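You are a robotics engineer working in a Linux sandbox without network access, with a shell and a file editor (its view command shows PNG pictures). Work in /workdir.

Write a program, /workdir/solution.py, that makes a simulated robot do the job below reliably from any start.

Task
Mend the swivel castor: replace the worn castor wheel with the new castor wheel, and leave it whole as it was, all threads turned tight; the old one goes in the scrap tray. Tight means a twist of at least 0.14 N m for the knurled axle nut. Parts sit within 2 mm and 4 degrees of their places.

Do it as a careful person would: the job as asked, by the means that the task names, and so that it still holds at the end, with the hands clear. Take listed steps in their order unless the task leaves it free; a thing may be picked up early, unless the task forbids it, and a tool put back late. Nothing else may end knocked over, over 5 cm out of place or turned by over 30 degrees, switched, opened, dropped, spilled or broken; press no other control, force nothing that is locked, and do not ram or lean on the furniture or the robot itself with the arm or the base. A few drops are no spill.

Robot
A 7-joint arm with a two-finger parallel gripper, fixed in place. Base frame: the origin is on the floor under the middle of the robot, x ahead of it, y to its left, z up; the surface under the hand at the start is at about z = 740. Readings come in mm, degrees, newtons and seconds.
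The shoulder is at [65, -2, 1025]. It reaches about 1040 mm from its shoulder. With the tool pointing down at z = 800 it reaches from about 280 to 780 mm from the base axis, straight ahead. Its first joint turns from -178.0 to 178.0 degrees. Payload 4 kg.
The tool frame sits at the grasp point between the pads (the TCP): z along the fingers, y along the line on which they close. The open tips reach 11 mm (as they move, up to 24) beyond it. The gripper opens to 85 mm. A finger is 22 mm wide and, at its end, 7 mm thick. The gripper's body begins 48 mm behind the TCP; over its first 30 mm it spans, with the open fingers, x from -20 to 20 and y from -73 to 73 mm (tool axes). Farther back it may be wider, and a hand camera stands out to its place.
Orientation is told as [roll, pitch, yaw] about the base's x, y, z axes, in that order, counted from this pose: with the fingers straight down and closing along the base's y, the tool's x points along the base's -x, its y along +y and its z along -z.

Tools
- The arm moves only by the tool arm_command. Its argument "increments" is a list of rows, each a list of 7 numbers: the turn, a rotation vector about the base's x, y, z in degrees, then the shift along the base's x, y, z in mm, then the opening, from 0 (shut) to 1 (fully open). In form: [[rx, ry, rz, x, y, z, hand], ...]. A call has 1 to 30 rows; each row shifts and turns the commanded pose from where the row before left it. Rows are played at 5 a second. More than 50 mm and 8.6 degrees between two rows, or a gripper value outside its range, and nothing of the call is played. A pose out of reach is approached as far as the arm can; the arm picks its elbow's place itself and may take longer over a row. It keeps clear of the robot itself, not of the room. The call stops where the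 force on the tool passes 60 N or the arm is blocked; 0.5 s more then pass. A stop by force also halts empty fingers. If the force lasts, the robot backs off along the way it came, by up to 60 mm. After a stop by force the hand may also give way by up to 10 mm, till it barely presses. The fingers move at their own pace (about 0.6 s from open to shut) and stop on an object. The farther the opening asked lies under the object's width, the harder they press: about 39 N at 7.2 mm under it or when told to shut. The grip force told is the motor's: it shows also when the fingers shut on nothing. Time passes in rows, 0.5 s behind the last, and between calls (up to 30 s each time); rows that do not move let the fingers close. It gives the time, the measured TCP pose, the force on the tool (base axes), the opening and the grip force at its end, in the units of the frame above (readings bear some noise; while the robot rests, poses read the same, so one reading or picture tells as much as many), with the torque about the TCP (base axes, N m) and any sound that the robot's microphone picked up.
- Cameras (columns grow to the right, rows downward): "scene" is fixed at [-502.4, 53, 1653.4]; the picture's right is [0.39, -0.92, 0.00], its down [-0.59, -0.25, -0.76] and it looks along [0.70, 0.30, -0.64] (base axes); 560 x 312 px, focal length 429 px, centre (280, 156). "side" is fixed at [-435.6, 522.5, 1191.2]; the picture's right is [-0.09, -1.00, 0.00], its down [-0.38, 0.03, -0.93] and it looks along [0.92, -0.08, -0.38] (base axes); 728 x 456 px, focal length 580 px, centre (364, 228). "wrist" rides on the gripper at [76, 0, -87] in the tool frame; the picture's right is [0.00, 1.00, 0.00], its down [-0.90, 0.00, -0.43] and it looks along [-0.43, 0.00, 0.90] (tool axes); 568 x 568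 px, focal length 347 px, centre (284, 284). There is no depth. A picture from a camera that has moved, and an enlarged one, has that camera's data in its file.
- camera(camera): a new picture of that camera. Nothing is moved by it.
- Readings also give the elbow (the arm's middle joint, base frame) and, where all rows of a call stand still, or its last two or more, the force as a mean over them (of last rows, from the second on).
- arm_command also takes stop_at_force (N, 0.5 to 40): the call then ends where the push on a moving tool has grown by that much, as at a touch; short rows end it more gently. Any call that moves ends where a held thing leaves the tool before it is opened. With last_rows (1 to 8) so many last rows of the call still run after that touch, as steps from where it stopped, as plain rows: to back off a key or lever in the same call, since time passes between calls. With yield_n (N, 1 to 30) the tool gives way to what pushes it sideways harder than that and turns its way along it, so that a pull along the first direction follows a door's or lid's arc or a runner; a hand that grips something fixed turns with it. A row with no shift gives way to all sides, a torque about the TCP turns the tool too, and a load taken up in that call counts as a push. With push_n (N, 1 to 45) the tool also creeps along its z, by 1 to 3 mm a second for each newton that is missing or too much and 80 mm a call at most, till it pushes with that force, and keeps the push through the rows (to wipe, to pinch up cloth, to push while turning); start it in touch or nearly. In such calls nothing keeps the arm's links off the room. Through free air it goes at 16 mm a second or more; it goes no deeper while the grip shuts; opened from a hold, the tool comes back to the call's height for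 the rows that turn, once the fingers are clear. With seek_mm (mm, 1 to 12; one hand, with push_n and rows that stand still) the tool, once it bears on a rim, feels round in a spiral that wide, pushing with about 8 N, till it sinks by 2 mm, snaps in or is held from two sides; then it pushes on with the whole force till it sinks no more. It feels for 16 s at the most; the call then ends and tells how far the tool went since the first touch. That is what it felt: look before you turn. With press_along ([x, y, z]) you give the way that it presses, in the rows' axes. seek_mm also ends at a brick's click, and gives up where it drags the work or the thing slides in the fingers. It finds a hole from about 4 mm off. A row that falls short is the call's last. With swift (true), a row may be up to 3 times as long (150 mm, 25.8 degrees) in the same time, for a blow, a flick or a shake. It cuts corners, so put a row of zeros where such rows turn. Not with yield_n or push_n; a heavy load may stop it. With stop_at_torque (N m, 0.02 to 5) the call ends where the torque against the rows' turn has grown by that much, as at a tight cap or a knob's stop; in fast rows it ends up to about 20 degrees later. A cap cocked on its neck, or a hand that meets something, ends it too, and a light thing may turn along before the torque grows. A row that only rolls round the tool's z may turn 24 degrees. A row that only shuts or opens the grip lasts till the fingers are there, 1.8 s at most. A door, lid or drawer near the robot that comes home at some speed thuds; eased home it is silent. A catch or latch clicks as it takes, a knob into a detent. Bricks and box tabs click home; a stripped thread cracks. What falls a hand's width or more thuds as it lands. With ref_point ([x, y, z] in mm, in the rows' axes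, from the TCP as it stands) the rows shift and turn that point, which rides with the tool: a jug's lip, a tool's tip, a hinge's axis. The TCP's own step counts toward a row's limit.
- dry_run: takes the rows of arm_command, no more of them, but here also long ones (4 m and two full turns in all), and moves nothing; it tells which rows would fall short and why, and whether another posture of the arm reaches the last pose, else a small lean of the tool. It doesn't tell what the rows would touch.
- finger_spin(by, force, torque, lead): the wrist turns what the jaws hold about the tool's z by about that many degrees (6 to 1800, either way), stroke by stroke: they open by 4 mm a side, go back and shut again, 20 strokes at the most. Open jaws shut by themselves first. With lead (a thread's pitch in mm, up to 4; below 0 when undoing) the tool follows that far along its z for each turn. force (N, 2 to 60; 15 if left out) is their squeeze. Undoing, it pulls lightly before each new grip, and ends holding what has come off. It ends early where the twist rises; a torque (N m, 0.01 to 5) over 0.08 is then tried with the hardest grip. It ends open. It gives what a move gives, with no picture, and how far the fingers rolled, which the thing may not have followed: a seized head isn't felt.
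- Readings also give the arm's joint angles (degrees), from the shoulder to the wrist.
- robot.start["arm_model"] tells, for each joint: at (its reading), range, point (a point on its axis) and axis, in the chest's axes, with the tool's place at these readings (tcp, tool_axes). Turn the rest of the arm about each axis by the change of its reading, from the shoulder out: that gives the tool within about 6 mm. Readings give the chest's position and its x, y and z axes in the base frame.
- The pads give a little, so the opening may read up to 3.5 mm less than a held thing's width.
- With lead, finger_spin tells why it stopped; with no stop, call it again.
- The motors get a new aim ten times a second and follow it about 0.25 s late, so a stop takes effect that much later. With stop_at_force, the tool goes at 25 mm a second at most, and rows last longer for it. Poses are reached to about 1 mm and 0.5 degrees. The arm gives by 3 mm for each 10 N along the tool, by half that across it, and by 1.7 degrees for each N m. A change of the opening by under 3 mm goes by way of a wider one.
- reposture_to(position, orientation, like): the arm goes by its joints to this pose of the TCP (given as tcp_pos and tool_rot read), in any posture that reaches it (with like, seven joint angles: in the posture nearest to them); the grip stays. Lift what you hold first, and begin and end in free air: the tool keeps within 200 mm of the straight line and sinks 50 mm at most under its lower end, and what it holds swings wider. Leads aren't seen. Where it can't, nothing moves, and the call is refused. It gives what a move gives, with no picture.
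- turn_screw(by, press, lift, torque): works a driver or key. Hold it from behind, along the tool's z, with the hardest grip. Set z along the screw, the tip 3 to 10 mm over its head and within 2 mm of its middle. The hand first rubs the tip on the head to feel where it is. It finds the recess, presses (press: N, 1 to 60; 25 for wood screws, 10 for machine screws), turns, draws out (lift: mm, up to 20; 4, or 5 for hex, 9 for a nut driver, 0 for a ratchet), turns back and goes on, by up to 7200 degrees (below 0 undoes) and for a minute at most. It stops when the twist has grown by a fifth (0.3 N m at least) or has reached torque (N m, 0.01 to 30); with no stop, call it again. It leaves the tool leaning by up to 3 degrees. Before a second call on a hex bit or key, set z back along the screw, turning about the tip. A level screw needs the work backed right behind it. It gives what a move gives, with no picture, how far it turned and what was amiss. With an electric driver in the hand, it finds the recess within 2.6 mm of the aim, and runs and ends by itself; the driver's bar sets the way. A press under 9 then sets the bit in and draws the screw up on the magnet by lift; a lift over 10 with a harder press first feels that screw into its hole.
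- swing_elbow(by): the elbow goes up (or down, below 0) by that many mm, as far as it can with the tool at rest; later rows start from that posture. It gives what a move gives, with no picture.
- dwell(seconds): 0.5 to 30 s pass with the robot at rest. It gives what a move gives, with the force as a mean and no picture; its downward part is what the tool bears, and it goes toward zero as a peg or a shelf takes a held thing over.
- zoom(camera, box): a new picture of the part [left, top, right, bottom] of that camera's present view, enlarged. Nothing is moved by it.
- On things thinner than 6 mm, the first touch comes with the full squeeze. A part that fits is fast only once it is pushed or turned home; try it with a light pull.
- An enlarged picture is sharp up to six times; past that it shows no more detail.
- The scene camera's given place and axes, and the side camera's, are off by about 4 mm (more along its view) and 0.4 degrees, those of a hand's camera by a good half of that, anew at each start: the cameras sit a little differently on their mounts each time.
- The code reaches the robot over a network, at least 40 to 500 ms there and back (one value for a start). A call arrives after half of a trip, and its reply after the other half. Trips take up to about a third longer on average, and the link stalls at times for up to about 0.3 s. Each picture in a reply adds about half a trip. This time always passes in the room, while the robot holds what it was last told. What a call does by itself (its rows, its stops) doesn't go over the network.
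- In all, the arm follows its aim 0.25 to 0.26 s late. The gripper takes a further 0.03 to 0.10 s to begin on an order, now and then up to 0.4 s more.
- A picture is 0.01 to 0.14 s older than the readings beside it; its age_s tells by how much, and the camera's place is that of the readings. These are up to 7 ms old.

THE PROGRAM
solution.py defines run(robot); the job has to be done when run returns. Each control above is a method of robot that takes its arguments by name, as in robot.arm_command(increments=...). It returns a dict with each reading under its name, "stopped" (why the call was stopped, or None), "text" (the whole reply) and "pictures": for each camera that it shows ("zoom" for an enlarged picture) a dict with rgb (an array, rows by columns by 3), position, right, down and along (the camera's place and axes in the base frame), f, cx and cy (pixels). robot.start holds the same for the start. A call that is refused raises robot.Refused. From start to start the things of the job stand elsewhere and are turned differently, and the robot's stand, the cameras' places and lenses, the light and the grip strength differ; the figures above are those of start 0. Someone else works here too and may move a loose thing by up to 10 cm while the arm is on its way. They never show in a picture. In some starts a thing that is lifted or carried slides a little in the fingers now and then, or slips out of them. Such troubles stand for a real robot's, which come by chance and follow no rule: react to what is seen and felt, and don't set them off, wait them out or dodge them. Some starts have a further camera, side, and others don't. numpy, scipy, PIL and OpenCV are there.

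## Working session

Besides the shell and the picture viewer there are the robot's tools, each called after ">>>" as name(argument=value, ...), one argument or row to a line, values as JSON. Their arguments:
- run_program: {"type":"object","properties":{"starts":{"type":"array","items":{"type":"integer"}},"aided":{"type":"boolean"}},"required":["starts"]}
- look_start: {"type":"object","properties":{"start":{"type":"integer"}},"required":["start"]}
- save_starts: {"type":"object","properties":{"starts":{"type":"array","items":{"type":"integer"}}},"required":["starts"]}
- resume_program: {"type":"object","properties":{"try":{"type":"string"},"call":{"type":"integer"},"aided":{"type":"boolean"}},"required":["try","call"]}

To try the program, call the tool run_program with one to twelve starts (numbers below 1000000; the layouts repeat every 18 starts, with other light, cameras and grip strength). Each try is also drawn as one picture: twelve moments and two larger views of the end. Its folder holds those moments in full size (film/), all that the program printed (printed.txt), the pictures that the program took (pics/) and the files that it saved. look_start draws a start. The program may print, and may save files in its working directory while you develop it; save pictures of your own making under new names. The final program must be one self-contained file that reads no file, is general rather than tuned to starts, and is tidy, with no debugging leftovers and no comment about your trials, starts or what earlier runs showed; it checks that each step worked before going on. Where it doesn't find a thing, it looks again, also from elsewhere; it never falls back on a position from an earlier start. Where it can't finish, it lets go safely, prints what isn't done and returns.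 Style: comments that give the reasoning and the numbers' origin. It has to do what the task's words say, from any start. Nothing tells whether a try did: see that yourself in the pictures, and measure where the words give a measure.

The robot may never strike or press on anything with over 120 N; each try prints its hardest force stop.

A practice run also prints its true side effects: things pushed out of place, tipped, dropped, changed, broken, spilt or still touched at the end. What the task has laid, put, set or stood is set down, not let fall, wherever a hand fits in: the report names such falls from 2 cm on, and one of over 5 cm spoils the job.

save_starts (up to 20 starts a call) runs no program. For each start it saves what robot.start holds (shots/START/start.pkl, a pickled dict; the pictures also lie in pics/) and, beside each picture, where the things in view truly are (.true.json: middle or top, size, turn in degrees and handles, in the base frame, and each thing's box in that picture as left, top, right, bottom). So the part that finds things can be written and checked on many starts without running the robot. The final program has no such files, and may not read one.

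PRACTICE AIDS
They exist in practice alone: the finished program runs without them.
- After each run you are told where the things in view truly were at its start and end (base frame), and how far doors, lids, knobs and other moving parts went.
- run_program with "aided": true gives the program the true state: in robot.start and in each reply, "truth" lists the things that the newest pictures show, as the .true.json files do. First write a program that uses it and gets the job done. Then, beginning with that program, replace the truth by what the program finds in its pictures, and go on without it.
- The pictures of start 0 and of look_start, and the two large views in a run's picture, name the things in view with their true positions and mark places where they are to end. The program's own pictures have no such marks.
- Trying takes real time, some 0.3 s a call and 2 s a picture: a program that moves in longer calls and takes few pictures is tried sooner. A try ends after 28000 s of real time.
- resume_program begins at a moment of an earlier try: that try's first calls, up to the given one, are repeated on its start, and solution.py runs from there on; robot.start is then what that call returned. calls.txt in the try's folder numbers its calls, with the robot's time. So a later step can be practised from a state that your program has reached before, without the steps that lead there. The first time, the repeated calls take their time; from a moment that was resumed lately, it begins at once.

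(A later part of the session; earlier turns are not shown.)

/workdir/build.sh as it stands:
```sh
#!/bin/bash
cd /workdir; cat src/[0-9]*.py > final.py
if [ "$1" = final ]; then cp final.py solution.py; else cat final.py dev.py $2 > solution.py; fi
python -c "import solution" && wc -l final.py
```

```bash
cd /workdir && cat src/60_job.py
```

```text
# ---------------------------------------------------------------------------- the job

PITCH = 1.25            # M8
THREAD_TURNS = 6.3      # from the thread's start to the nut's seat
TIGHT = 0.14            # the task's figure
SURELY_TIGHT = 0.2      # TIGHT and three times the noise of a torque reading
HOVER = 50.0            # TCP above a part's top for a look: the part then shows clear of the fingers
LOW = 38.0              # a part this high over the table clears the tray's rim and all loose parts
TALL = 400.0            # the height assumed for unknown things
LOOKOUT = 290.0         # TCP above the table; three pictures from there cover 300 mm all round
TRIES = 8


def sight(view, part, guess, shift, rise=0.0, lean=0.0, least=0.6):
    """The part's pose near the guess, or None if it isn't there. The right part bears out 0.7 or
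    more of its edges and a wrong one up to 0.55; colour settles the doubtful cases. The cap's
    plain outline fits any hub, so it always needs its colour."""
    pose = fit(view, part.edges, guess, shift, rise, lean)
    tints, seen = view.tints(pose.ring(part.face))
    coloured = seen.any() and tint_error(np.median(tints[seen], 0), part.tint) < 1.5 * TINT_SLACK
    unmistakable = pose.support > 0.75 and part is not CAP
    near = length(pose.top - guess.top) < 1.5 * (shift + rise)
    facing = angle(pose.axis, unit(view.place - pose.top)) < 70       # edge-on circles fit any line
    return pose if near and facing and (unmistakable or coloured and pose.support > least) else None


def sight_castor(view, top):
    """The whole castor, cap and all, within the 35 mm by which a fixed camera may misplace it."""
    pose = fit(view, CASTOR_EDGES, Pose(top, UP), 35, 35)
    return pose if pose.support > 0.5 and sight(view, CAP, pose, 2, least=0.3) else None


class Job:
    def __init__(self, robot):
        self.arm = Arm(robot)
        self.eyes = Eyes(robot, self.arm)
        self.table = STATED_TABLE
        self.top = at_height(self.arm.tcp, self.table + CASTOR_HEIGHT)      # of the cap on its axle
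        self.upright = self.arm.tool    # the tool's working pose
        self.where = {}                 # the last known pose of each part that isn't held or lost
        self.tray = None
        self.spots = self.relief = None     # a plan of the table, and the height of what stays on it
        self.blocked = []               # spots on it where something was felt after all
        self.barred = []                # grips on the way to which the hand met something

    # ---- getting to know the place

    def find_castor(self):
        """A red patch counts only if an enlarged picture shows a whole castor of the right size
        round it, as printed pictures of castors have red caps too. Between looks the hand draws
        back and turns: that frees the fixed cameras' view and shows the wrist camera another side."""
        arm, eyes = self.arm, self.eyes
        area = plan(np.array([300.0, 0.0, self.top[2] - CAP.height / 3]), 750)
        for last_joint in math.copysign(1, arm.last_joint) * np.array([90, 20, -50, -120, 0]):
            for camera in eyes.frames:
                for spot in blobs(eyes.picture(camera), CAP.tint, CAP.radius, area):
                    pose = sight_castor(eyes.close_up(spot, 90, camera), spot)
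                    if pose:
                        return pose.top
            arm.rise(self.table + 340)
            inward = unit(at_height(SHOULDER - arm.aim, 0)) * np.clip(apart(arm.aim, SHOULDER) - 330, 0, 60)
            arm.move(arm.aim + inward, pointing_down(arm.aim, last_joint))
        raise Setback("no castor in sight")

    def feel_cap(self, start, force):
        """The height of the cap's top, felt with shut fingers from `start` mm above. The aim lies
        1 mm deeper for each newton, since the arm gives by about 0.7."""
        tips = self.top + tip_reach(0) * UP
        self.arm.move(tips + start * UP, self.upright)
        self.arm.jaws(0)
        if not self.arm.move(tips - (start + force) * UP, speed=10, force=force):
            raise Setback("the cap can't be felt")
        return self.arm.tcp[2] - tip_reach(0)

    def survey(self):
        """Finds the axle, calibrates the wrist camera and maps the table."""
        arm, eyes = self.arm, self.eyes
        arm.jaws(FULL_OPENING)
        top = self.find_castor()
        # At +-90 degrees the last joint is far from its stops and the camera is beside the hand,
        # not between it and whatever stands behind the work.
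        turns = [pointing_down(top, math.copysign(a, a * arm.last_joint)) for a in (90, 0, -90)]
        self.upright = turns[0]
        lookout = self.table + LOOKOUT
        arm.rise(lookout)
        overviews, close_ups = [], []
        for tool in turns:
            arm.move(within_reach(at_height(top, lookout), 25), tool)
            overviews.append(eyes.picture())
            close_ups.append(eyes.close_up(top, 85))
            pose = sight_castor(close_ups[-1], top)
            if not pose:
                raise Setback("the castor doesn't show from above")
            top = pose.top
        # The cap from three sides, far, near and from straight above: enough to tell the camera's
        # place on the hand from its tilt and from the cap's own place.
        for tool, back in zip(turns[::-1] + turns[:1], (0, 0, 0, WRIST_PLACE[0])):
            arm.move(top + HOVER * UP - back * tool[:, 0], tool)
            close_ups.append(eyes.close_up(top, 55))
        self.top = eyes.calibrate(close_ups, top)
        self.top[2] = self.feel_cap(12, 3)
        arm.rise(self.top[2] + HOVER)
        self.top = eyes.calibrate(close_ups, self.top, felt=True)
        self.table = self.top[2] - CASTOR_HEIGHT
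        self.where = {part: self.seat(part) for part in (CAP, NUT, GUARD, BEARING, WORN)}
        self.map_table(overviews)

    def map_table(self, views):
        """Finds the tray, the new wheel and the bare wood."""
        middle = at_height(self.top, self.table)
        self.eyes.cast = colour_cast(views, middle)
        self.spots, bare = plan(middle, 340), False
        for view in views:
            view.remount(self.eyes.mount)
            view.cast = self.eyes.cast
            # Wood seen from any side is bare; from the others it may be hidden or in glare.
            tints, seen = view.tints(self.spots)
            bare = bare | (seen & (tint_error(tints, WOOD) < TINT_SLACK / 2))
        bare = cv2.medianBlur(bare.astype(np.uint8), 5) > 0         # scratches aren't things
        self.tray = find_tray(views, middle + TRAY_RIM * UP, 480)
        if self.tray is None:
            self.tray = find_tray([self.eyes.picture("scene")], middle + TRAY_RIM * UP, 600)
        if self.tray is None:
            raise Setback("no scrap tray in sight")
        # What is neither castor nor tray may be tall, or the table's edge; or it is the new wheel.
        castor, tray = self.distances(middle), self.distances(self.tray)
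        self.relief = np.select([bare, castor < 75, tray < 120, castor < 150],
                                [0, PLATE_HEIGHT, TRAY_RIM, BRACKET_HEIGHT], TALL)
        self.where[NEW] = self.search(NEW)
        self.relief[self.distances(self.where[NEW].top) < NEW.radius + 12] = 0

    def distances(self, point):
        return np.linalg.norm((self.spots - point)[..., :2], axis=-1)

    def free_spot(self, part):
        """A bare spot near the castor, with room for the open fingers (45 mm to each side) and, if
        possible, with the hand and its camera (105 mm) clear of anything that may be tall."""
        need = max(part.radius + 15, 48)
        fits = (clearance(self.relief == 0) > need) & (self.distances(self.top) > NEW.radius + need + 15)
        fits &= (self.distances(SHOULDER) > 300) & (self.distances(SHOULDER) < WRIST_REACH - 50)
        things = [(pose.top, other.radius) for other, pose in self.where.items()]
        for centre, radius in things + [(spot, 40) for spot in self.blocked]:
            fits &= self.distances(centre) > max(need + radius, 48 + part.radius)
        if not fits.any():
            raise Setback(f"no free spot for the {part.name}")
        cost = self.distances(self.top) + 3 * np.maximum(105 - clearance(self.relief < TALL), 0)
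        return self.spots[fits][cost[fits].argmin()]

    def crowding(self, part, grip):
        """How deep the open hand would dip into things, summed over its points."""
        points = grip.tcp + hand_points(grip.opening) @ grip.tool.T
        cells = np.rint((points - self.spots[0, 0]) / CELL).astype(int).clip(0, len(self.spots) - 1)
        ground = self.table + self.relief[cells[:, 1], cells[:, 0]]
        # Other parts are given a berth of 2 mm.
        dips = [depth_in(other.body, pose, points) + 2 for other, pose in self.where.items() if other is not part]
        dips.append(depth_in(AXLE, self.seat(CAP), points) + 2)
        pose = self.where.get(part)
        if pose:
            # The relief is coarse; round the part the ground can't be higher than its foot.
            beside = np.linalg.norm((points - pose.middle(part))[:, :2], axis=1) < part.radius + 25
            foot = max(pose.middle(part)[2] - stature(part, pose.axis), self.table)
            ground[beside] = np.minimum(ground[beside], foot)
        if pose and not grip.plain:
            shut = grip.tcp + hand_points(grip.width) @ grip.tool.T
            dips += [depth_in(part.body, pose, points), depth_in(part.body, pose, shut), foot + 1 - shut[:, 2]]
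        return np.clip(dips + [ground - points[:, 2]], 0, 5).sum()

    def best(self, part, grips):
        """The cheapest of these grips, counting crowding and earlier failures too."""
        best, least = None, math.inf
        for grip in sorted(grips, key=lambda grip: grip.cost):
            if grip.cost < least and comfortable(grip.tcp, grip.tool):
                failures = sum(length(grip.tcp - old.tcp) < 15 and abs(grip.tool[:, 1] @ old.tool[:, 1]) > 0.9
                               and angle(grip.tool[:, 2], old.tool[:, 2]) < 12 for old in self.barred)
                cost = grip.cost + 3 * self.crowding(part, grip) + 60 * failures
                if cost < least:
                    best, least = replace(grip, cost=cost), cost
        return best

    def choose_grip(self, part):
        pose = self.where[part]
        plain = plain_grips(part, pose, self.upright)
        grip = self.best(part, plain)
        if not grip or grip.cost > 30 and not self.on_axle(pose):
            grip = self.best(part, plain + askew_grips(part, pose))
        if not grip:
            raise Setback(f"the {part.name} is out of reach")
        return grip

    # ---- finding a part

    def seat(self, part):
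        return Pose(self.top - part.seat * UP, UP)

    def on_axle(self, pose):
        return apart(pose.top, self.top) < 3

    def resting(self, part, pose, eye):
        """A picture tells distance worst, so a part that is found about level and about at the
        height of the table, the tray's floor or its seat is taken to stand right on that."""
        if not pose or pose.tilt > (10 if self.on_axle(pose) else 5):
            return pose
        level = self.table + part.height + (TRAY_FLOOR if apart(pose.top, self.tray) < TRAY_SIDE / 2 else 0)
        if self.on_axle(pose):
            level = self.seat(part).top[2]
        step, ray = level - pose.top[2], eye - pose.top
        # The shadow round a part's foot makes it look smaller, and so up to 4 mm too low.
        return Pose(pose.top + (ray * step / ray[2] if -2 < step < 6 else 0), UP, pose.support)

    def look(self, part, guess, shift):
        """The upright part, if it is still near the guess. The axle hides some edges of what is on it."""
        view = self.eyes.close_up(guess.top, part.radius + 16)
        shift, least = (1, 0.35) if self.on_axle(guess) else (shift, 0.6)
        any_height = sight(view, part, guess, shift, 3, least=least)
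        least = max(least, 0.85 * any_height.support) if any_height else least
        return self.resting(part, sight(view, part, guess, shift, least=least) or any_height, view.place)

    def circle(self, point, height):
        """Takes the camera round the point and pauses three times. The hand keeps 105 mm, the
        camera's reach, from all that may be tall."""
        roomy = (clearance(self.relief < TALL) > 105) | (self.distances(self.top) < 5)
        centre = within_reach(self.spots[roomy][self.distances(point)[roomy].argmin()] + height * UP, 25)
        self.arm.rise(self.table + 170)
        self.arm.hand = 1.0
        for last_joint in math.copysign(1, self.arm.last_joint) * np.array([110, 0, -110]):
            self.arm.move(centre, pointing_down(centre, last_joint))
            yield

    def examine(self, part, spot, eye):
        """The part, if it lies anywhere on the line from that spot of the table to the eye."""
        ray, spread = unit(eye - spot) * CASTOR_HEIGHT, 0.8 * part.radius + 6
        views = [self.eyes.close_up(spot + ray / 2, part.radius + spread + 25) for _ in self.circle(spot, 180)]
        scatter = np.random.default_rng(0).uniform(-1, 1, (20000, 3))
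        places = spot + (0.5 + 0.6 * scatter[:, 2:]) * ray + scatter * [spread, spread, 0]
        pose = fit_fallen(views, part, places, self.table)
        twins = [known for other, known in self.where.items() if other.edges == part.edges]
        if pose.support > 0.55 and all(length(pose.top - twin.top) > 20 for twin in twins):
            return self.resting(part, pose, pose.top + UP)
        return None

    def search(self, part):
        """Looks over the table from three sides and examines each patch of the part's colour. On the
        castor, colours are no guide, so that is examined in any case."""
        allowed = clearance(self.relief == TALL) < part.radius + 20
        leads = []
        for _ in self.circle(self.top, LOOKOUT):
            view = self.eyes.picture()
            for tint in (part.tint, GREY) if part is BEARING else (part.tint,):
                spots = blobs(view, tint, part.radius, self.spots, allowed)
                leads += [(rank, spot, view.place) for rank, spot in enumerate(spots)]
        leads.append((0.5, at_height(self.top, self.table), self.top))
        examined = []
        for _, spot, eye in sorted(leads, key=lambda lead: lead[0]):
            if all(apart(spot, other) > part.radius / 2 + 6 for other in examined):
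                examined.append(spot)
                pose = self.examine(part, spot, eye)
                if pose:
                    return pose
        raise Setback(f"the {part.name} is nowhere to be seen")

    def locate(self, part):
        """Ends above the part and tells a plain grip for it. A part that allows none, because it has
        tumbled or is hemmed in, is first moved."""
        for _ in range(5):
            if part not in self.where:
                self.where[part] = self.search(part)
            grip = self.choose_grip(part)
            if not grip.plain:
                self.retrieve(part, grip)
                continue
            guess, clear = self.where.pop(part), self.top[2] + 35
            hover = guess.top + HOVER * UP
            self.arm.hand = part.opening / FULL_OPENING
            self.arm.move(at_height(hover, max(hover[2], clear)), grip.tool, over=clear)
            self.approach(grip, hover)
            pose = self.look(part, guess, 10)
            if pose:
                self.where[part] = pose
                return grip
        raise Setback(f"the {part.name} doesn't stand where it can be gripped")

    # ---- handling a part

    def approach(self, grip, tcp):
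        """Feels its way to a point on the way to a grip; a touch bars that grip."""
        if length(tcp - self.arm.aim) > 3 and self.arm.move(tcp, force=5) and length(tcp - self.arm.tcp) > 2:
            self.barred.append(grip)
            raise Setback("the hand met something")

    def seize(self, part, grip):
        arm = self.arm
        arm.jaws(0)
        width = arm.opening
        if abs(width - grip.width) > 3.5:
            arm.jaws(max(grip.opening, min(width + 10, FULL_OPENING)))
            raise Setback(f"the jaws shut to {width:.0f} mm, which is not the {part.name}")
        arm.held, arm.held_width = part, width

    def retrieve(self, part, grip):
        """Takes a part in an askew grip and puts it on a free spot, as nearly upright as the arm can
        turn it. A tilt of up to 60 degrees rights itself; an overturned part needs two goes."""
        arm, high = self.arm, self.top[2] + 45 + part.radius
        pose = self.where.pop(part)
        placing = self.best(part, placings(part, pose, grip, self.free_spot(part)))
        if not placing:
            raise Setback(f"no way to stand the {part.name} up")
        start = grip.tcp - 25 * grip.tool[:, 2]
        arm.hand = grip.opening / FULL_OPENING
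        arm.travel(at_height(start, high), grip.tool)
        self.approach(grip, start)
        self.approach(grip, grip.tcp)
        self.barred.append(grip)        # should the part still lie there afterwards
        self.seize(part, grip)
        arm.move(start + 20 * UP, force=25)
        arm.travel(at_height(placing.tcp, high), placing.tool)
        if not arm.move(placing.tcp + 5 * UP, force=4):
            arm.move(placing.tcp - 12 * UP, speed=10, force=3)
        arm.held = None
        arm.jaws(grip.opening)
        arm.move(arm.aim - 25 * placing.tool[:, 2] + 5 * UP, force=10)

    def pick(self, part, grip):
        arm, pose = self.arm, self.where[part]
        mounted = self.on_axle(pose)
        # A last look with the tips just above it: someone may have moved it meanwhile.
        self.approach(grip, pose.top + (tip_reach(part.width) + 6) * UP)
        again = self.look(part, pose, 4)
        if not again or apart(again.top, pose.top) > 2:
            raise Setback(f"the {part.name} has moved")
        pose = Pose(at_height(self.top, again.top[2]), UP) if mounted else again
        grasp = pose.top + stand_off(part) * UP
        self.approach(grip, grasp)
        arm.settle(grasp, grip.tool)
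        if mounted and part is NUT:
            self.unscrew(pose)
        self.seize(part, grip)
        del self.where[part]
        if mounted:
            stuck = arm.move(at_height(grasp, self.carry_height(part)), self.upright, force=25)
        else:
            stuck = arm.move(grasp + 10 * UP, force=25)
        if stuck:
            arm.move(grasp, force=5)
            self.release(part, pose)
            raise Setback(f"the {part.name} doesn't come free")

    def carry_height(self, part):
        """TCP height at which the held part clears the axle even if it hangs askew by 10 degrees."""
        return self.top[2] + 0.17 * part.radius + part.height + stand_off(part)

    def carry(self, part, foot):
        """Takes the held part, no higher than needed, to where its underside is at that point."""
        tcp = within_reach(foot + (part.height + stand_off(part)) * UP, 15)
        self.arm.move(tcp, self.upright, speed=150, over=self.carry_height(part))

    def gauge(self, part):
        """Sees how the held part sits in the fingers and turns it level if it has slid.
        Returns the step from its top to the TCP, or None if it can't be made out."""
        arm = self.arm
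        for _ in range(3):
            guess = Pose(arm.tcp + stand_off(part) * arm.tool[:, 2], -arm.tool[:, 2])
            view = self.eyes.close_up(guess.top, min(part.radius, 30) + 14)
            arm.check_hold()
            pose = sight(view, part, guess, 3, 4, 5, least=0.7) or sight(view, part, guess, 8, 10, 30)
            if not pose:
                return None
            if pose.tilt < 2.5:
                return arm.tcp - pose.top
            level = tipping(pose.axis, UP)
            arm.settle(pose.top + level @ (arm.tcp - pose.top), level @ arm.tool)
        return None

    def release(self, part, pose):
        self.arm.held = None
        self.arm.jaws(part.opening)
        self.where[part] = pose

    def set_down(self, part, spot):
        """Stands the held part on the spot; it lets go only on feeling the surface at its height."""
        self.carry(part, spot + LOW * UP)
        arm, offset = self.arm, self.gauge(part)
        if offset is None:
            offset = stand_off(part) * UP
        # If the part has slid up past the finger tips, it is they that touch.
        offset[2] = max(offset[2], tip_reach(part.width) - part.height)
        goal = within_reach(spot + part.height * UP + offset, 15)
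        touched = arm.move(goal + 4 * UP, force=4) or arm.move(goal - 8 * UP, speed=10, force=4)
        if not touched or abs(arm.tcp[2] - goal[2]) > 3:
            self.blocked.append(spot)
            raise Setback(f"the {part.name} came to rest {arm.tcp[2] - goal[2]:.0f} mm off its height")
        self.release(part, Pose(goal - offset, UP))

    def confirm(self, part):
        """Checks that the part is where it was left."""
        pose = self.where[part]
        self.arm.move(within_reach(pose.top + HOVER * UP, 5))
        if not self.look(part, pose, 10):
            raise Setback(f"the {part.name} isn't where it was left")

    def back_off(self):
        """After a setback: stands a held part on the table and lifts the hand clear."""
        if self.arm.held:
            self.set_down(self.arm.held, self.free_spot(self.arm.held))
        self.arm.rise(self.top[2] + 70)

    def let_go(self):
        """The last resort: lowers a held part till it rests on anything, opens and lifts the hand."""
        if self.arm.held:
            self.arm.move(at_height(self.arm.aim, self.table + 15), force=4)
            self.release(self.arm.held, None)
        self.arm.rise(self.top[2] + 130)

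    # ---- the nut and the cap

    def unscrew(self, pose):
        # A nut that has dropped onto the thread's start catches there till it is turned in a little.
        if pose.top[2] > self.seat(NUT).top[2] + PITCH * (THREAD_TURNS - 1):
            self.arm.spin(90, force=30, lead=PITCH, torque=TIGHT)
        for _ in range(4):          # a call of finger_spin makes two to three turns
            stop = self.arm.spin(-1800, force=30, lead=-PITCH, torque=0.5)
            if stop:
                break
        if "come off" not in stop:
            self.arm.jaws(NUT.opening)
            raise Setback(f"the nut doesn't come off: {stop or 'it goes on turning'}")

    def screw_home(self):
        """Runs the held nut down till it is tight, then measures the twist that it holds."""
        arm = self.arm
        arm.held, self.where[NUT] = None, self.seat(NUT)
        rolled = 0
        for _ in range(5):
            stop = arm.spin(1800, force=30, lead=PITCH, torque=1.25 * TIGHT)
            rolled += arm.reply.get("fingers rolled", 0)
            if stop or rolled > 360 * (THREAD_TURNS + 1):      # a weak grip slips before it stops
                break
        # The rest is done by hand, in steps that add at most 0.25 N m. Weak fingers slip round
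        # the nut and bite once in 30 degrees, so the steps may have to go that far.
        arm.jaws(0)
        twists = [0.0]
        while twists[-1] < SURELY_TIGHT and len(twists) < 100:
            twists.append(arm.twist(0.4))
        arm.jaws(NUT.opening)
        arm.rise(self.top[2] + 40)
        twist = twists[-1] if twists[-1] >= SURELY_TIGHT else np.convolve(twists, np.ones(3) / 3).max()
        if twist < TIGHT:
            raise Setback(f"the nut holds only {twist:.2f} N m")
        print(f"The nut holds {twist:.2f} N m.")

    def press_cap(self):
        """The cap snaps on at 8 to 13 N; it must then stand as high as it did at first."""
        self.arm.rise(self.top[2] + 32)
        proud = self.feel_cap(8, 20) - self.top[2]
        self.arm.rise(self.top[2] + HOVER)
        if proud > 0.5:
            raise Setback(f"the cap stands {proud:.1f} mm too high")

    # ---- the steps

    def take_off(self, part):
        grip = self.locate(part)
        if self.where[part].top[2] > self.table + part.height + 2:      # else it stands on the table
            spot = self.free_spot(part)
            self.pick(part, grip)
            self.set_down(part, spot)
            self.confirm(part)

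    def scrap(self, part):
        self.pick(part, self.locate(part))
        # The tray is looked at again past the held wheel, since it may have been moved.
        for _ in range(3):
            self.carry(part, at_height(self.tray, self.table + TRAY_FLOOR + LOW))
            view = self.eyes.picture()
            held = Pose(self.arm.tcp, UP)
            view.hide(np.vstack([held.ring(part.radius + 3, depth) for depth in (12, 42)]))
            tray = find_tray([view], self.tray, 240)
            if tray is None:
                tray = find_tray([self.eyes.picture("scene")], self.tray, 240)
            if tray is None:
                raise Setback("the tray has gone")
            if apart(tray, self.tray) < 10:
                break
            self.tray = tray
        self.set_down(part, at_height(self.tray, self.table + TRAY_FLOOR))
        self.confirm(part)

    def put_on(self, part):
        arm, seat = self.arm, self.seat(part)
        self.pick(part, self.locate(part))
        # The nut stops on the thread's start, 8 mm over its seat, and the cap on its snap ring.
        stops_at = {NUT: 9.5, CAP: 5.0}.get(part, 1.5)
        self.carry(part, self.top + 0.17 * part.radius * UP)
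        offset = self.gauge(part)
        if offset is None:
            raise Setback(f"the {part.name} can't be made out in the fingers")
        # Tips that reach too far would land first, and the nut is spun about the tool's axis.
        skew = length(offset[:2]) > 1.2 or angle(-arm.tool[:, 2], UP) > 2
        if not -1.5 < offset[2] - stand_off(part) < 3.5 or part is NUT and skew:
            raise Setback(f"the {part.name} doesn't sit right in the fingers")
        goal = seat.top + offset
        start = self.top[2] - AXLE_TIP + 4 + part.height + offset[2]
        # Each move ends up to 1.5 mm off by chance, a little more than the chamfers take up.
        for _ in range(5):
            arm.settle(at_height(goal, start))
            touched = arm.move(goal - 8 * UP, speed=5 if part is NUT else 15, force=4)
            proud = arm.tcp[2] - goal[2]
            if touched and proud < stops_at:
                break
            start = arm.tcp[2] + 4
            arm.move(at_height(arm.aim, start), force=25)
        else:
            arm.move(at_height(arm.aim, self.carry_height(part)), force=25)
            raise Setback(f"the {part.name} stops {proud:.0f} mm over its seat")
        if part is NUT:
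            self.screw_home()
        else:
            arm.move(goal - 18 * UP, speed=10, force=15 if part is CAP else 8)
            self.release(part, seat)
        if part is CAP:
            self.press_cap()
        self.confirm(part)


def run(robot):
    job = Job(robot)
    stack = (CAP, NUT, GUARD, BEARING)
    steps = [("find the castor, the new wheel and the tray", job.survey, ())]
    steps += [(f"take off the {part.name}", job.take_off, (part,)) for part in stack]
    steps += [("put the worn wheel in the scrap tray", job.scrap, (WORN,))]
    steps += [(f"fit the {part.name}", job.put_on, (part,)) for part in (NEW, *reversed(stack))]

    def succeeds(name, step, parts=()):
        try:
            step(*parts)
        except (Setback, robot.Refused) as trouble:
            print(f"Trying to {name}: {trouble}.")
            return False
        return True

    def gets_done(step):
        for _ in range(TRIES):
            if succeeds(*step):
                return True
            if not any(succeeds("clear the hand", job.back_off) for _ in range(3)):
                break
        return False

    while steps and gets_done(steps[0]):
        del steps[0]
    succeeds("let go", job.let_go)
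    if steps:
        print("Not done: " + "; ".join(name for name, _, _ in steps) + ".")
    else:
        print("The castor is mended and the worn wheel is in the scrap tray.")
```

```bash
cd /workdir && ./build.sh && cat L.sh rv.py ed.py
```

```text
1393 final.py
#!/bin/bash
# L.sh run : compact log
grep -v -E "^[0-9]* (rest|close_up)" runs/$1/log.txt | sed 's/the force on the tool changed.*/FORCE/; s/<put_on//; s/<take_off//; s/<travel<visit//; s/| truth/|/' | cut -c1-${2:-200}
# dev: load the views of a run
import json,glob,numpy as np,cv2
from PIL import Image
import final as S
np.set_printoptions(precision=2,suppress=True,linewidth=200)
def load(run):
    m=json.load(open(f'runs/{run}/meta2.json'))
    fs=sorted(f for f in glob.glob(f'runs/{run}/pics/*.png') if '/000_' not in f)
    fs.sort(key=lambda f:int(f.split('/')[-1].split('_')[0]))
    assert len(fs)==len(m['pics']),(len(fs),len(m['pics']))
    for f,p in zip(fs,m['pics']): p['file']=f
    return m
def view(m,p):
    pic=dict(p,rgb=np.array(Image.open(p['file']).convert('RGB')))
    if p['cam']!='wrist': return S.View(pic)
    tool=S.Rotation.from_euler('xyz',p['rot'],degrees=True).as_matrix()@S.TOOL_DOWN
    v=S.WristView(pic,np.array(p['tcp']),tool,p['w'],np.array(m['mount'])); v.cast=np.array(m['cast']); return v
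def draw(v,items,size=568):
    im=v.rgb.copy()
    for edges,pose,c in items:
        uv,_=S.outline(v,S.edge_points(edges,6),pose.top,pose.axis)
        for u in uv: cv2.circle(im,tuple(int(round(a*16)) for a in u),16,c,-1,cv2.LINE_AA,4)
    return cv2.resize(im,(size,int(size*im.shape[0]/im.shape[1])),interpolation=cv2.INTER_AREA)
def save(ims,cols,f='/tmp/m.png'):
    while len(ims)%cols: ims.append(ims[0]*0)
    Image.fromarray(np.vstack([np.hstack(ims[i:i+cols]) for i in range(0,len(ims),cols)])).save(f)
def truth(p,name):
    for t in p['truth'] or []:
        if t['name']==name: return t
def sub(f,*pairs):
    s=open(f).read()
    for a,b in zip(pairs[::2],pairs[1::2]):
        assert s.count(a)==1,(s.count(a),a)
        s=s.replace(a,b)
    open(f,'w').write(s)
def span(f,a,b,new):
    s=open(f).read(); i=s.index(a); j=s.index(b,i+1) if b else len(s)
    open(f,'w').write(s[:i]+new+s[j:])
P,V,C,A,J='src/20_parts.py','src/30_vision.py','src/40_colour.py','src/50_arm.py','src/60_job.py'
```

>>> run_program(
  starts=[200,201,202,203,204,205,206,207,208,209,210,211],
  aided=true,
)

```text
start 200: the program ran to its end; ended at 952 s after 344 calls; force stops 0; side effects: none; picture: runs/025_start200/film.png
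truly, at the start (base frame, mm): new castor wheel middle [412.0, -46.0, 754.0], turned -79.0 degrees; thread guard middle [530.0, 0.0, 803.0], turned -90.0 degrees; hub cap middle [530.0, 0.0, 817.0], turned -90.0 degrees; worn castor wheel middle [530.0, 0.0, 783.0], turned -90.0 degrees; castor scrap top [570.0, -200.0, 744.0], turned -97.0 degrees; scrap tray middle [570.0, -200.0, 756.0], turned -97.0 degrees
truly, at the end (base frame, mm): new castor wheel middle [530.0, 0.0, 783.0], turned -79.0 degrees; thread guard middle [530.0, -1.0, 803.0], turned -90.0 degrees; hub cap middle [530.0, 0.0, 817.0], turned -90.0 degrees; worn castor wheel middle [569.0, -195.0, 758.0], turned -90.0 degrees; castor scrap top [570.0, -201.0, 744.0], turned -97.0 degrees; scrap tray middle [570.0, -201.0, 756.0], turned -97.0 degrees; castor leaflet middle [814.0, -18.0, 873.0], turned -88.0 degrees; purple gift box middle [530.0, 355.0, 757.0], turned -90.0 degrees
The nut holds 0.20 N m.
DONE
calls 344 clock 952.0 grip 24.4

start 201: the program ran to its end; ended at 486 s after 193 calls; force stops 0; side effects: none; picture: runs/025_start201/film.png
truly, at the start (base frame, mm): new castor wheel middle [665.0, 132.0, 754.0], turned 95.0 degrees; thread guard middle [730.0, 0.0, 803.0], turned -90.0 degrees; hub cap middle [730.0, 0.0, 817.0], turned -90.0 degrees; worn castor wheel middle [730.0, 0.0, 783.0], turned -90.0 degrees; castor scrap top [749.0, -172.0, 744.0], turned -97.0 degrees
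truly, at the end (base frame, mm): new castor wheel middle [665.0, 132.0, 754.0], turned 95.0 degrees; wheel bearing middle [595.0, -12.0, 747.0], turned -90.0 degrees; thread guard middle [621.0, -148.0, 745.0], turned -90.0 degrees; knurled axle nut middle [624.0, 42.0, 746.0], turned 88.0 degrees; hub cap middle [636.0, -64.0, 749.0], turned -90.0 degrees; worn castor wheel middle [629.0, -226.0, 770.0], turned -89.0 degrees; castor scrap top [752.0, -172.0, 744.0], turned -95.0 degrees; scrap tray middle [752.0, -172.0, 756.0], turned -95.0 degrees
the arm stopped short: out of reach.
Not done: put the worn wheel in the scrap tra
calls 193 clock 486.2 grip 37.4

start 202: the program did not end by itself; ended at 98 s after 72 calls; force stops 0; side effects: none; picture: runs/025_start202/film.png
truly, at the start (base frame, mm): new castor wheel middle [476.0, 232.0, 754.0], turned -83.0 degrees; thread guard middle [580.0, 50.0, 803.0], turned -90.0 degrees; hub cap middle [580.0, 50.0, 817.0], turned -90.0 degrees; worn castor wheel middle [580.0, 50.0, 783.0], turned -90.0 degrees; castor scrap top [561.0, -136.0, 744.0], turned -94.0 degrees; scrap tray middle [561.0, -136.0, 756.0], turned -94.0 degrees
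truly, at the end (base frame, mm): new castor wheel middle [476.0, 232.0, 754.0], turned -83.0 degrees; thread guard middle [580.0, 50.0, 803.0], turned -90.0 degrees; hub cap middle [580.0, 50.0, 817.0], turned -90.0 degrees; worn castor wheel middle [580.0, 50.0, 783.0], turned -90.0 degrees; castor scrap top [561.0, -136.0, 744.0], turned -94.0 degrees; purple gift box middle [580.0, 405.0, 757.0], turned -90.0 degrees; castor leaflet middle [864.0, 106.0, 873.0], turned -89.0 degrees; scrap tray middle [561.0, -136.0, 756.0], turned -94.0 degrees; teal gift box middle [702.0, 605.0, 757.0], turned -90.0 degrees

start 203: the program ran to its end; ended at 909 s after 338 calls; force stops 0; side effects: none; picture: runs/025_start203/film.png
truly, at the start (base frame, mm): new castor wheel middle [501.0, 125.0, 754.0], turned -60.0 degrees; thread guard middle [580.0, 0.0, 803.0], turned -90.0 degrees; hub cap middle [580.0, 0.0, 817.0], turned -90.0 degrees; worn castor wheel middle [580.0, 0.0, 783.0], turned -90.0 degrees; castor scrap top [678.0, -230.0, 744.0], turned -104.0 degrees
truly, at the end (base frame, mm): new castor wheel middle [580.0, 0.0, 783.0], turned -60.0 degrees; thread guard middle [580.0, 0.0, 803.0], turned -91.0 degrees; hub cap middle [580.0, 0.0, 817.0], turned -90.0 degrees; worn castor wheel middle [676.0, -226.0, 758.0], turned -94.0 degrees; castor scrap top [677.0, -229.0, 744.0], turned -104.0 degrees; castor leaflet middle [844.0, 126.0, 873.0], turned -93.0 degrees; scrap tray middle [677.0, -229.0, 756.0], turned -104.0 degrees; purple gift box middle [580.0, 355.0, 757.0], turned -90.0 degrees
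The nut holds 0.20 N m.
DONE
calls 338 clock 909.2 grip 41.3

start 204: the program ran to its end; ended at 974 s after 363 calls; force stops 0; side effects: none; picture: runs/025_start204/film.png
truly, at the start (base frame, mm): new castor wheel middle [534.0, 93.0, 754.0], turned -93.0 degrees; thread guard middle [630.0, -50.0, 803.0], turned -90.0 degrees; hub cap middle [630.0, -50.0, 817.0], turned -90.0 degrees; worn castor wheel middle [630.0, -50.0, 783.0], turned -90.0 degrees; castor scrap top [600.0, -264.0, 744.0], turned -87.0 degrees; scrap tray middle [600.0, -264.0, 756.0], turned -87.0 degrees
truly, at the end (base frame, mm): new castor wheel middle [629.0, -50.0, 783.0], turned -94.0 degrees; thread guard middle [631.0, -50.0, 803.0], turned -75.0 degrees; hub cap middle [630.0, -50.0, 817.0], turned -89.0 degrees; worn castor wheel middle [600.0, -258.0, 758.0], turned -90.0 degrees; castor scrap top [600.0, -264.0, 744.0], turned -87.0 degrees; scrap tray middle [600.0, -264.0, 756.0], turned -87.0 degrees; castor leaflet middle [929.0, -49.0, 873.0], turned -87.0 degrees; purple gift box middle [630.0, 305.0, 757.0], turned -90.0 degrees
the bearing doesn't sit right in the fingers.
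The nut holds 0.20 N m.
DONE
calls 363 clock 973.7 grip 25.4

start 205: the program did not end by itself; ended at 89 s after 66 calls; force stops 0; side effects: none; picture: runs/025_start205/film.png
truly, at the start (base frame, mm): new castor wheel middle [438.0, -3.0, 754.0], turned 66.0 degrees; thread guard middle [580.0, 0.0, 803.0], turned -90.0 degrees; hub cap middle [580.0, 0.0, 817.0], turned -90.0 degrees; worn castor wheel middle [580.0, 0.0, 783.0], turned -90.0 degrees; castor scrap top [645.0, -256.0, 744.0], turned -91.0 degrees; purple gift box middle [580.0, 355.0, 757.0], turned -90.0 degrees
truly, at the end (base frame, mm): new castor wheel middle [438.0, -3.0, 754.0], turned 66.0 degrees; thread guard middle [580.0, 0.0, 803.0], turned -90.0 degrees; hub cap middle [580.0, 0.0, 817.0], turned -90.0 degrees; worn castor wheel middle [580.0, 0.0, 783.0], turned -90.0 degrees; castor scrap top [645.0, -256.0, 744.0], turned -91.0 degrees; scrap tray middle [645.0, -256.0, 756.0], turned -91.0 degrees; castor leaflet middle [875.0, -51.0, 873.0], turned -87.0 degrees; purple gift box middle [580.0, 355.0, 757.0], turned -90.0 degrees

start 206: the program ran to its end; ended at 859 s after 335 calls; force stops 0; side effects: none; picture: runs/025_start206/film.png
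truly, at the start (base frame, mm): new castor wheel middle [309.0, 571.0, 754.0], turned -97.0 degrees; thread guard middle [410.0, 481.0, 803.0], turned -45.0 degrees; hub cap middle [410.0, 481.0, 817.0], turned -45.0 degrees; worn castor wheel middle [410.0, 481.0, 783.0], turned -45.0 degrees; castor scrap top [615.0, 339.0, 744.0], turned -51.0 degrees
truly, at the end (base frame, mm): new castor wheel middle [410.0, 481.0, 783.0], turned -97.0 degrees; thread guard middle [410.0, 481.0, 803.0], turned -46.0 degrees; hub cap middle [410.0, 481.0, 817.0], turned -30.0 degrees; worn castor wheel middle [610.0, 345.0, 758.0], turned -45.0 degrees; castor scrap top [615.0, 339.0, 744.0], turned -51.0 degrees; castor leaflet middle [631.0, 655.0, 873.0], turned -45.0 degrees; scrap tray middle [615.0, 339.0, 756.0], turned -51.0 degrees; purple gift box middle [159.0, 732.0, 757.0], turned -45.0 degrees
The nut holds 0.20 N m.
DONE
calls 335 clock 859.0 grip 20.5

start 207: the program ran to its end; ended at 935 s after 400 calls; force stops 0; side effects: none; picture: runs/025_start207/film.png
truly, at the start (base frame, mm): new castor wheel middle [567.0, 202.0, 754.0], turned -103.0 degrees; thread guard middle [580.0, 50.0, 803.0], turned -90.0 degrees; hub cap middle [580.0, 50.0, 817.0], turned -90.0 degrees; worn castor wheel middle [580.0, 50.0, 783.0], turned -90.0 degrees; castor scrap top [638.0, -133.0, 744.0], turned -96.0 degrees; scrap tray middle [638.0, -133.0, 756.0], turned -96.0 degrees
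truly, at the end (base frame, mm): new castor wheel middle [580.0, 50.0, 783.0], turned -103.0 degrees; thread guard middle [579.0, 50.0, 803.0], turned -100.0 degrees; hub cap middle [580.0, 50.0, 817.0], turned -91.0 degrees; worn castor wheel middle [638.0, -127.0, 758.0], turned -93.0 degrees; castor scrap top [638.0, -133.0, 744.0], turned -96.0 degrees; scrap tray middle [638.0, -133.0, 756.0], turned -96.0 degrees; castor leaflet middle [882.0, 62.0, 873.0], turned -94.0 degrees; purple gift box middle [580.0, 405.0, 757.0], turned -90.0 degrees
the axle nut has left the fingers.
The nut holds 0.22 N m.
DONE
calls 400 clock 934.7 grip 44.5

start 208: the program ran to its end; ended at 930 s after 354 calls; force stops 0; side effects: none; picture: runs/025_start208/film.png
truly, at the start (base frame, mm): new castor wheel middle [226.0, 527.0, 754.0], turned 110.0 degrees; thread guard middle [410.0, 481.0, 803.0], turned -45.0 degrees; hub cap middle [410.0, 481.0, 817.0], turned -45.0 degrees; worn castor wheel middle [410.0, 481.0, 783.0], turned -45.0 degrees; castor scrap top [615.0, 363.0, 744.0], turned -54.0 degrees
truly, at the end (base frame, mm): new castor wheel middle [410.0, 481.0, 783.0], turned 110.0 degrees; thread guard middle [411.0, 482.0, 803.0], turned -47.0 degrees; hub cap middle [410.0, 481.0, 817.0], turned -46.0 degrees; worn castor wheel middle [612.0, 365.0, 758.0], turned -45.0 degrees; castor scrap top [615.0, 363.0, 744.0], turned -54.0 degrees; scrap tray middle [615.0, 363.0, 756.0], turned -54.0 degrees; castor leaflet middle [684.0, 633.0, 873.0], turned -51.0 degrees; purple gift box middle [159.0, 732.0, 757.0], turned -45.0 degrees
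The nut holds 0.23 N m.
DONE
calls 354 clock 929.9 grip 29.5

start 209: the program ran to its end; ended at 977 s after 350 calls; force stops 0; side effects: none; picture: runs/025_start209/film.png
truly, at the start (base frame, mm): new castor wheel middle [619.0, 137.0, 754.0], turned 28.0 degrees; thread guard middle [630.0, 0.0, 803.0], turned -90.0 degrees; hub cap middle [630.0, 0.0, 817.0], turned -90.0 degrees; worn castor wheel middle [630.0, 0.0, 783.0], turned -90.0 degrees; castor scrap top [659.0, -221.0, 744.0], turned -102.0 degrees; scrap tray middle [659.0, -221.0, 756.0], turned -102.0 degrees
truly, at the end (base frame, mm): new castor wheel middle [629.0, 0.0, 783.0], turned 28.0 degrees; thread guard middle [630.0, -1.0, 803.0], turned -90.0 degrees; hub cap middle [630.0, 0.0, 817.0], turned -131.0 degrees; worn castor wheel middle [658.0, -216.0, 758.0], turned -90.0 degrees; castor scrap top [659.0, -221.0, 744.0], turned -102.0 degrees; castor leaflet middle [906.0, -2.0, 873.0], turned -91.0 degrees; scrap tray middle [659.0, -221.0, 756.0], turned -102.0 degrees; purple gift box middle [630.0, 355.0, 757.0], turned -90.0 degrees
The nut holds 0.21 N m.
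DONE
calls 350 clock 976.8 grip 29.7

start 210: the program ran to its end; ended at 490 s after 202 calls; force stops 0; side effects: none; picture: runs/025_start210/film.png
truly, at the start (base frame, mm): new castor wheel middle [642.0, 100.0, 754.0], turned 166.0 degrees; thread guard middle [680.0, -50.0, 803.0], turned -90.0 degrees; hub cap middle [680.0, -50.0, 817.0], turned -90.0 degrees; worn castor wheel middle [680.0, -50.0, 783.0], turned -90.0 degrees; castor scrap top [649.0, -251.0, 744.0], turned -100.0 degrees; scrap tray middle [649.0, -251.0, 756.0], turned -100.0 degrees
truly, at the end (base frame, mm): new castor wheel middle [642.0, 100.0, 754.0], turned 166.0 degrees; wheel bearing middle [550.0, -65.0, 747.0], turned -90.0 degrees; thread guard middle [581.0, 14.0, 745.0], turned -90.0 degrees; knurled axle nut middle [586.0, -114.0, 746.0], turned 93.0 degrees; hub cap middle [730.0, 52.0, 749.0], turned -90.0 degrees; worn castor wheel middle [659.0, -199.0, 777.0], turned -88.0 degrees; castor scrap top [650.0, -249.0, 744.0], turned -100.0 degrees; scrap tray middle [650.0, -249.0, 756.0], turned -100.0 degrees; castor leaflet middle [984.0, -31.0, 873.0], turned -89.0 degrees
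the arm stopped short: out of reach.
no free spot for the worn wheel.
Not done: put the worn wheel in the scrap tra
calls 202 clock 489.6 grip 34.3

start 211: the program ran to its end; ended at 892 s after 374 calls; force stops 0; side effects: none; picture: runs/025_start211/film.png
truly, at the start (base frame, mm): new castor wheel middle [612.0, 202.0, 754.0], turned -72.0 degrees; thread guard middle [630.0, 50.0, 803.0], turned -90.0 degrees; hub cap middle [630.0, 50.0, 817.0], turned -90.0 degrees; worn castor wheel middle [630.0, 50.0, 783.0], turned -90.0 degrees; castor scrap top [728.0, -164.0, 744.0], turned -73.0 degrees
truly, at the end (base frame, mm): new castor wheel middle [630.0, 51.0, 783.0], turned -72.0 degrees; thread guard middle [630.0, 50.0, 803.0], turned -91.0 degrees; hub cap middle [630.0, 50.0, 817.0], turned -91.0 degrees; worn castor wheel middle [724.0, -160.0, 758.0], turned -90.0 degrees; castor scrap top [728.0, -164.0, 744.0], turned -73.0 degrees; scrap tray middle [728.0, -164.0, 756.0], turned -73.0 degrees; castor leaflet middle [943.0, 80.0, 873.0], turned -92.0 degrees; purple gift box middle [630.0, 405.0, 757.0], turned -90.0 degrees
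The nut holds 0.25 N m.
DONE
calls 374 clock 892.1 grip 29.6
```

```bash
cd /workdir; ls runs/025_start202 runs/025_start202/pics | head -60; cat runs/025_start202/printed.txt; tail -5 runs/025_start202/calls.txt; tail -5 runs/025_start205/calls.txt; cat runs/025_start205/printed.txt; free -g; nproc
```

```text
runs/025_start202:
calls.txt
film
film.png
pics
printed.txt
solution.py

runs/025_start202/pics:
000_scene.json
000_scene.png
000_side.json
000_side.png
000_wrist.json
000_wrist.png
003_scene.json
003_scene.png
005_zoom.json
005_zoom.png
007_zoom.json
007_zoom.png
013_wrist.json
013_wrist.png
015_zoom.json
015_zoom.png
020_wrist.json
020_wrist.png
022_zoom.json
022_zoom.png
027_wrist.json
027_wrist.png
029_zoom.json
029_zoom.png
035_zoom.json
035_zoom.png
040_zoom.json
040_zoom.png
046_zoom.json
046_zoom.png
051_zoom.json
051_zoom.png
062_wrist.json
062_wrist.png
067_wrist.json
067_wrist.png
072_wrist.json
072_wrist.png
077_zoom.json
077_zoom.png
082_zoom.json
082_zoom.png
087_zoom.json
087_zoom.png
68 91.9 s zoom
69 95.4 s arm_command
70 96.5 s dwell
71 97.7 s dwell
72 97.8 s zoom
62 83.2 s zoom
63 86.7 s arm_command
64 87.8 s swing_elbow
65 88.9 s dwell
66 89.2 s zoom
               total        used        free      shared  buff/cache   available
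Mem:               3           0           3           0           0           3
Swap:              0           0           0
2
```

```bash
cd /workdir && ./L.sh 025_start201 300 | tail -22; ./L.sh 025_start210 300 | tail -12
```

```text
      sight worn wheel (1,) OK sup 0.76 [729.99   0.22 797.11] tilt 0.0 | [730.0, 0.0, 783.0] [769.0, 797.0] 0
179 move<approach<pick<scrap 461.3 [730.5, -0.2, 825.9] [0.0, -0.1, 90.8] F [-0.3, 0.1, 0.3] Tz 0.01 w 44.1 0.0 j7 -73.0 E [434  83] 
      sight worn wheel (1, 3) OK sup 0.73 [730.23   0.19 796.6 ] tilt 0.0 | [730.0, 0.0, 783.0] [769.0, 797.0] 0
      sight worn wheel (1,) OK sup 0.64 [730.24  -0.06 797.11] tilt 0.0 | [730.0, 0.0, 783.0] [769.0, 797.0] 0
182 move<approach<pick<scrap 464.9 [729.6, 1.3, 809.8] [-0.1, -0.1, 90.9] F [0.0, 0.7, 0.7] Tz 0.03 w 44.1 0.1 j7 -71.3 E [436  90] 
183 move<settle<pick<scrap 465.9 [729.9, -0.1, 810.7] [-0.1, -0.1, 90.3] F [-0.7, -0.5, -0.5] Tz 0.02 w 44.1 0.0 j7 -71.7 E [436  90] 
184 move<settle<pick<scrap 466.8 [730.1, 0.0, 810.1] [-0.1, -0.1, 90.3] F [0.0, -0.4, -0.6] Tz 0.01 w 44.1 0.0 j7 -71.7 E [437  88] 
185 jaws<seize<pick<scrap 468.3 [730.0, 0.3, 810.4] [0.3, 0.1, 90.5] F [-0.19, 0.02, 1.28] Tz -0.02 w 34.5 36.7 j7 -72.0 E [439  90] 
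186 move<pick<scrap 471.8 [729.5, 0.8, 876.0] [0.2, 0.1, 90.5] F [0.1, 0.0, -0.8] Tz -0.05 w 34.5 36.6 j7 -73.5 E [427  83] 
187 move<carry<scrap 474.4 [739.7, -95.7, 876.1] [0.2, 0.0, 91.0] F [-0.1, 0.4, -1.4] Tz -0.03 w 34.5 36.6 j7 -61.6 E [462  50] ['out of reach, approached as far as the arm can: row 6 (row 6: joint 1 at its end (1 is at the shoulder); short by 15.0 mm and 0.0 degrees)']
PRINT Trying to put the worn wheel in the scrap tray: the arm stopped short: out of reach.
188 move<carry<set_down<back_off 476.9 [633.0, -217.0, 876.5] [0.2, 0.2, 91.2] F [0.4, -0.1, -1.5] Tz 0.01 w 34.5 36.0 j7 -32.1 E [460  44] ['out of reach, approached as far as the arm can: row 9 (row 9: joint 1 at its end (1 is at the shoulder); short by 28.0 mm and 1.0 degrees)']
PRINT Trying to clear the hand: the arm stopped short: out of reach.
189 move<carry<set_down<back_off 478.3 [630.3, -219.2, 876.8] [0.1, 0.1, 91.1] F [0.4, -0.4, -2.2] Tz -0.03 w 34.5 36.2 j7 -31.4 E [460  44] ['out of reach, approached as far as the arm can: row 3 (row 3: joint 1 at its end (1 is at the shoulder); short by 25.0 mm and 1.0 degrees)']
PRINT Trying to clear the hand: the arm stopped short: out of reach.
190 move<carry<set_down<back_off 479.6 [624.4, -222.9, 875.9] [-0.1, 0.5, 91.7] F [0.0, -0.7, -1.2] Tz -0.03 w 34.5 36.4 j7 -30.1 E [457  42] ['out of reach, approached as far as the arm can: row 3 (row 3: joint 1 at its end (1 is at the shoulder); short by 20.0 mm and 1.0 degrees)']
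PRINT Trying to clear the hand: the arm stopped short: out of reach.
191 move<let_go 483.3 [623.7, -223.8, 813.1] [0.0, 0.6, 91.7] F [-0.7, 0.3, -1.2] Tz -0.01 w 34.5 36.8 j7 -28.0 E [465  53] ["stopped in row 15: FORCE
192 jaws<release<let_go 484.8 [623.7, -224.0, 813.2] [-0.1, 0.6, 91.7] F [0.06, 0.14, -0.11] Tz -0.01 w 44.0 0.0 j7 -28.0 E [465  53] 
193 move<rise<let_go 486.2 [622.2, -222.9, 898.2] [-0.2, 0.8, 92.1] F [-0.8, -0.8, -0.4] Tz 0.0 w 44.0 0.0 j7 -30.1 E [453  46] ['out of reach, approached as far as the arm can: row 3 (row 3: joint 1 at its end (1 is at the shoulder); short by 24.0 mm and 1.0 degrees)']
PRINT Trying to let go: the arm stopped short: out of reach.
PRINT Not done: put the worn wheel in the scrap tray; fit the new wheel; fit the bearing; fit the thread guard; fit the axle nut; fit the hub cap.
197 jaws<seize<pick<scrap 476.6 [679.9, -50.4, 810.2] [0.0, 0.0, 85.7] F [0.03, 0.23, 0.07] Tz -0.02 w 34.6 33.6 j7 -67.1 E [416  78] 
198 move<pick<scrap 480.0 [680.2, -49.6, 876.0] [0.0, 0.0, 85.7] F [0.6, 0.5, -1.5] Tz -0.04 w 34.6 33.8 j7 -69.0 E [399  76] 
199 move<carry<scrap 483.0 [657.2, -198.2, 876.4] [0.1, 0.1, 85.4] F [-0.6, 0.2, -2.2] Tz 0.03 w 34.6 34.1 j7 -43.1 E [465  44] ['out of reach, approached as far as the arm can: row 8 (row 8: joint 1 at its end (1 is at the shoulder); short by 20.0 mm and 0.0 degrees)']
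PRINT Trying to put the worn wheel in the scrap tray: the arm stopped short: out of reach.
PRINT Trying to clear the hand: no free spot for the worn wheel.
PRINT Trying to clear the hand: no free spot for the worn wheel.
PRINT Trying to clear the hand: no free spot for the worn wheel.
200 move<let_go 486.8 [657.5, -198.0, 813.0] [0.0, 0.1, 85.4] F [0.7, -0.5, -0.2] Tz 0.01 w 34.6 33.6 j7 -41.1 E [470  54] ["stopped in row 15: FORCE
201 jaws<release<let_go 488.3 [656.8, -198.2, 813.0] [0.0, 0.1, 85.4] F [-0.09, -0.25, -0.05] Tz 0.03 w 44.2 0.0 j7 -40.9 E [470  54] 
202 move<rise<let_go 489.6 [657.2, -196.6, 888.2] [-0.2, 0.2, 85.8] F [0.4, -0.5, -0.5] Tz 0.0 w 44.2 0.0 j7 -43.0 E [463  43] ['out of reach, approached as far as the arm can: row 3 (row 3: joint 1 at its end (1 is at the shoulder); short by 31.0 mm and 0.0 degrees)']
PRINT Trying to let go: the arm stopped short: out of reach.
PRINT Not done: put the worn wheel in the scrap tray; fit the new wheel; fit the bearing; fit the thread guard; fit the axle nut; fit the hub cap.
```

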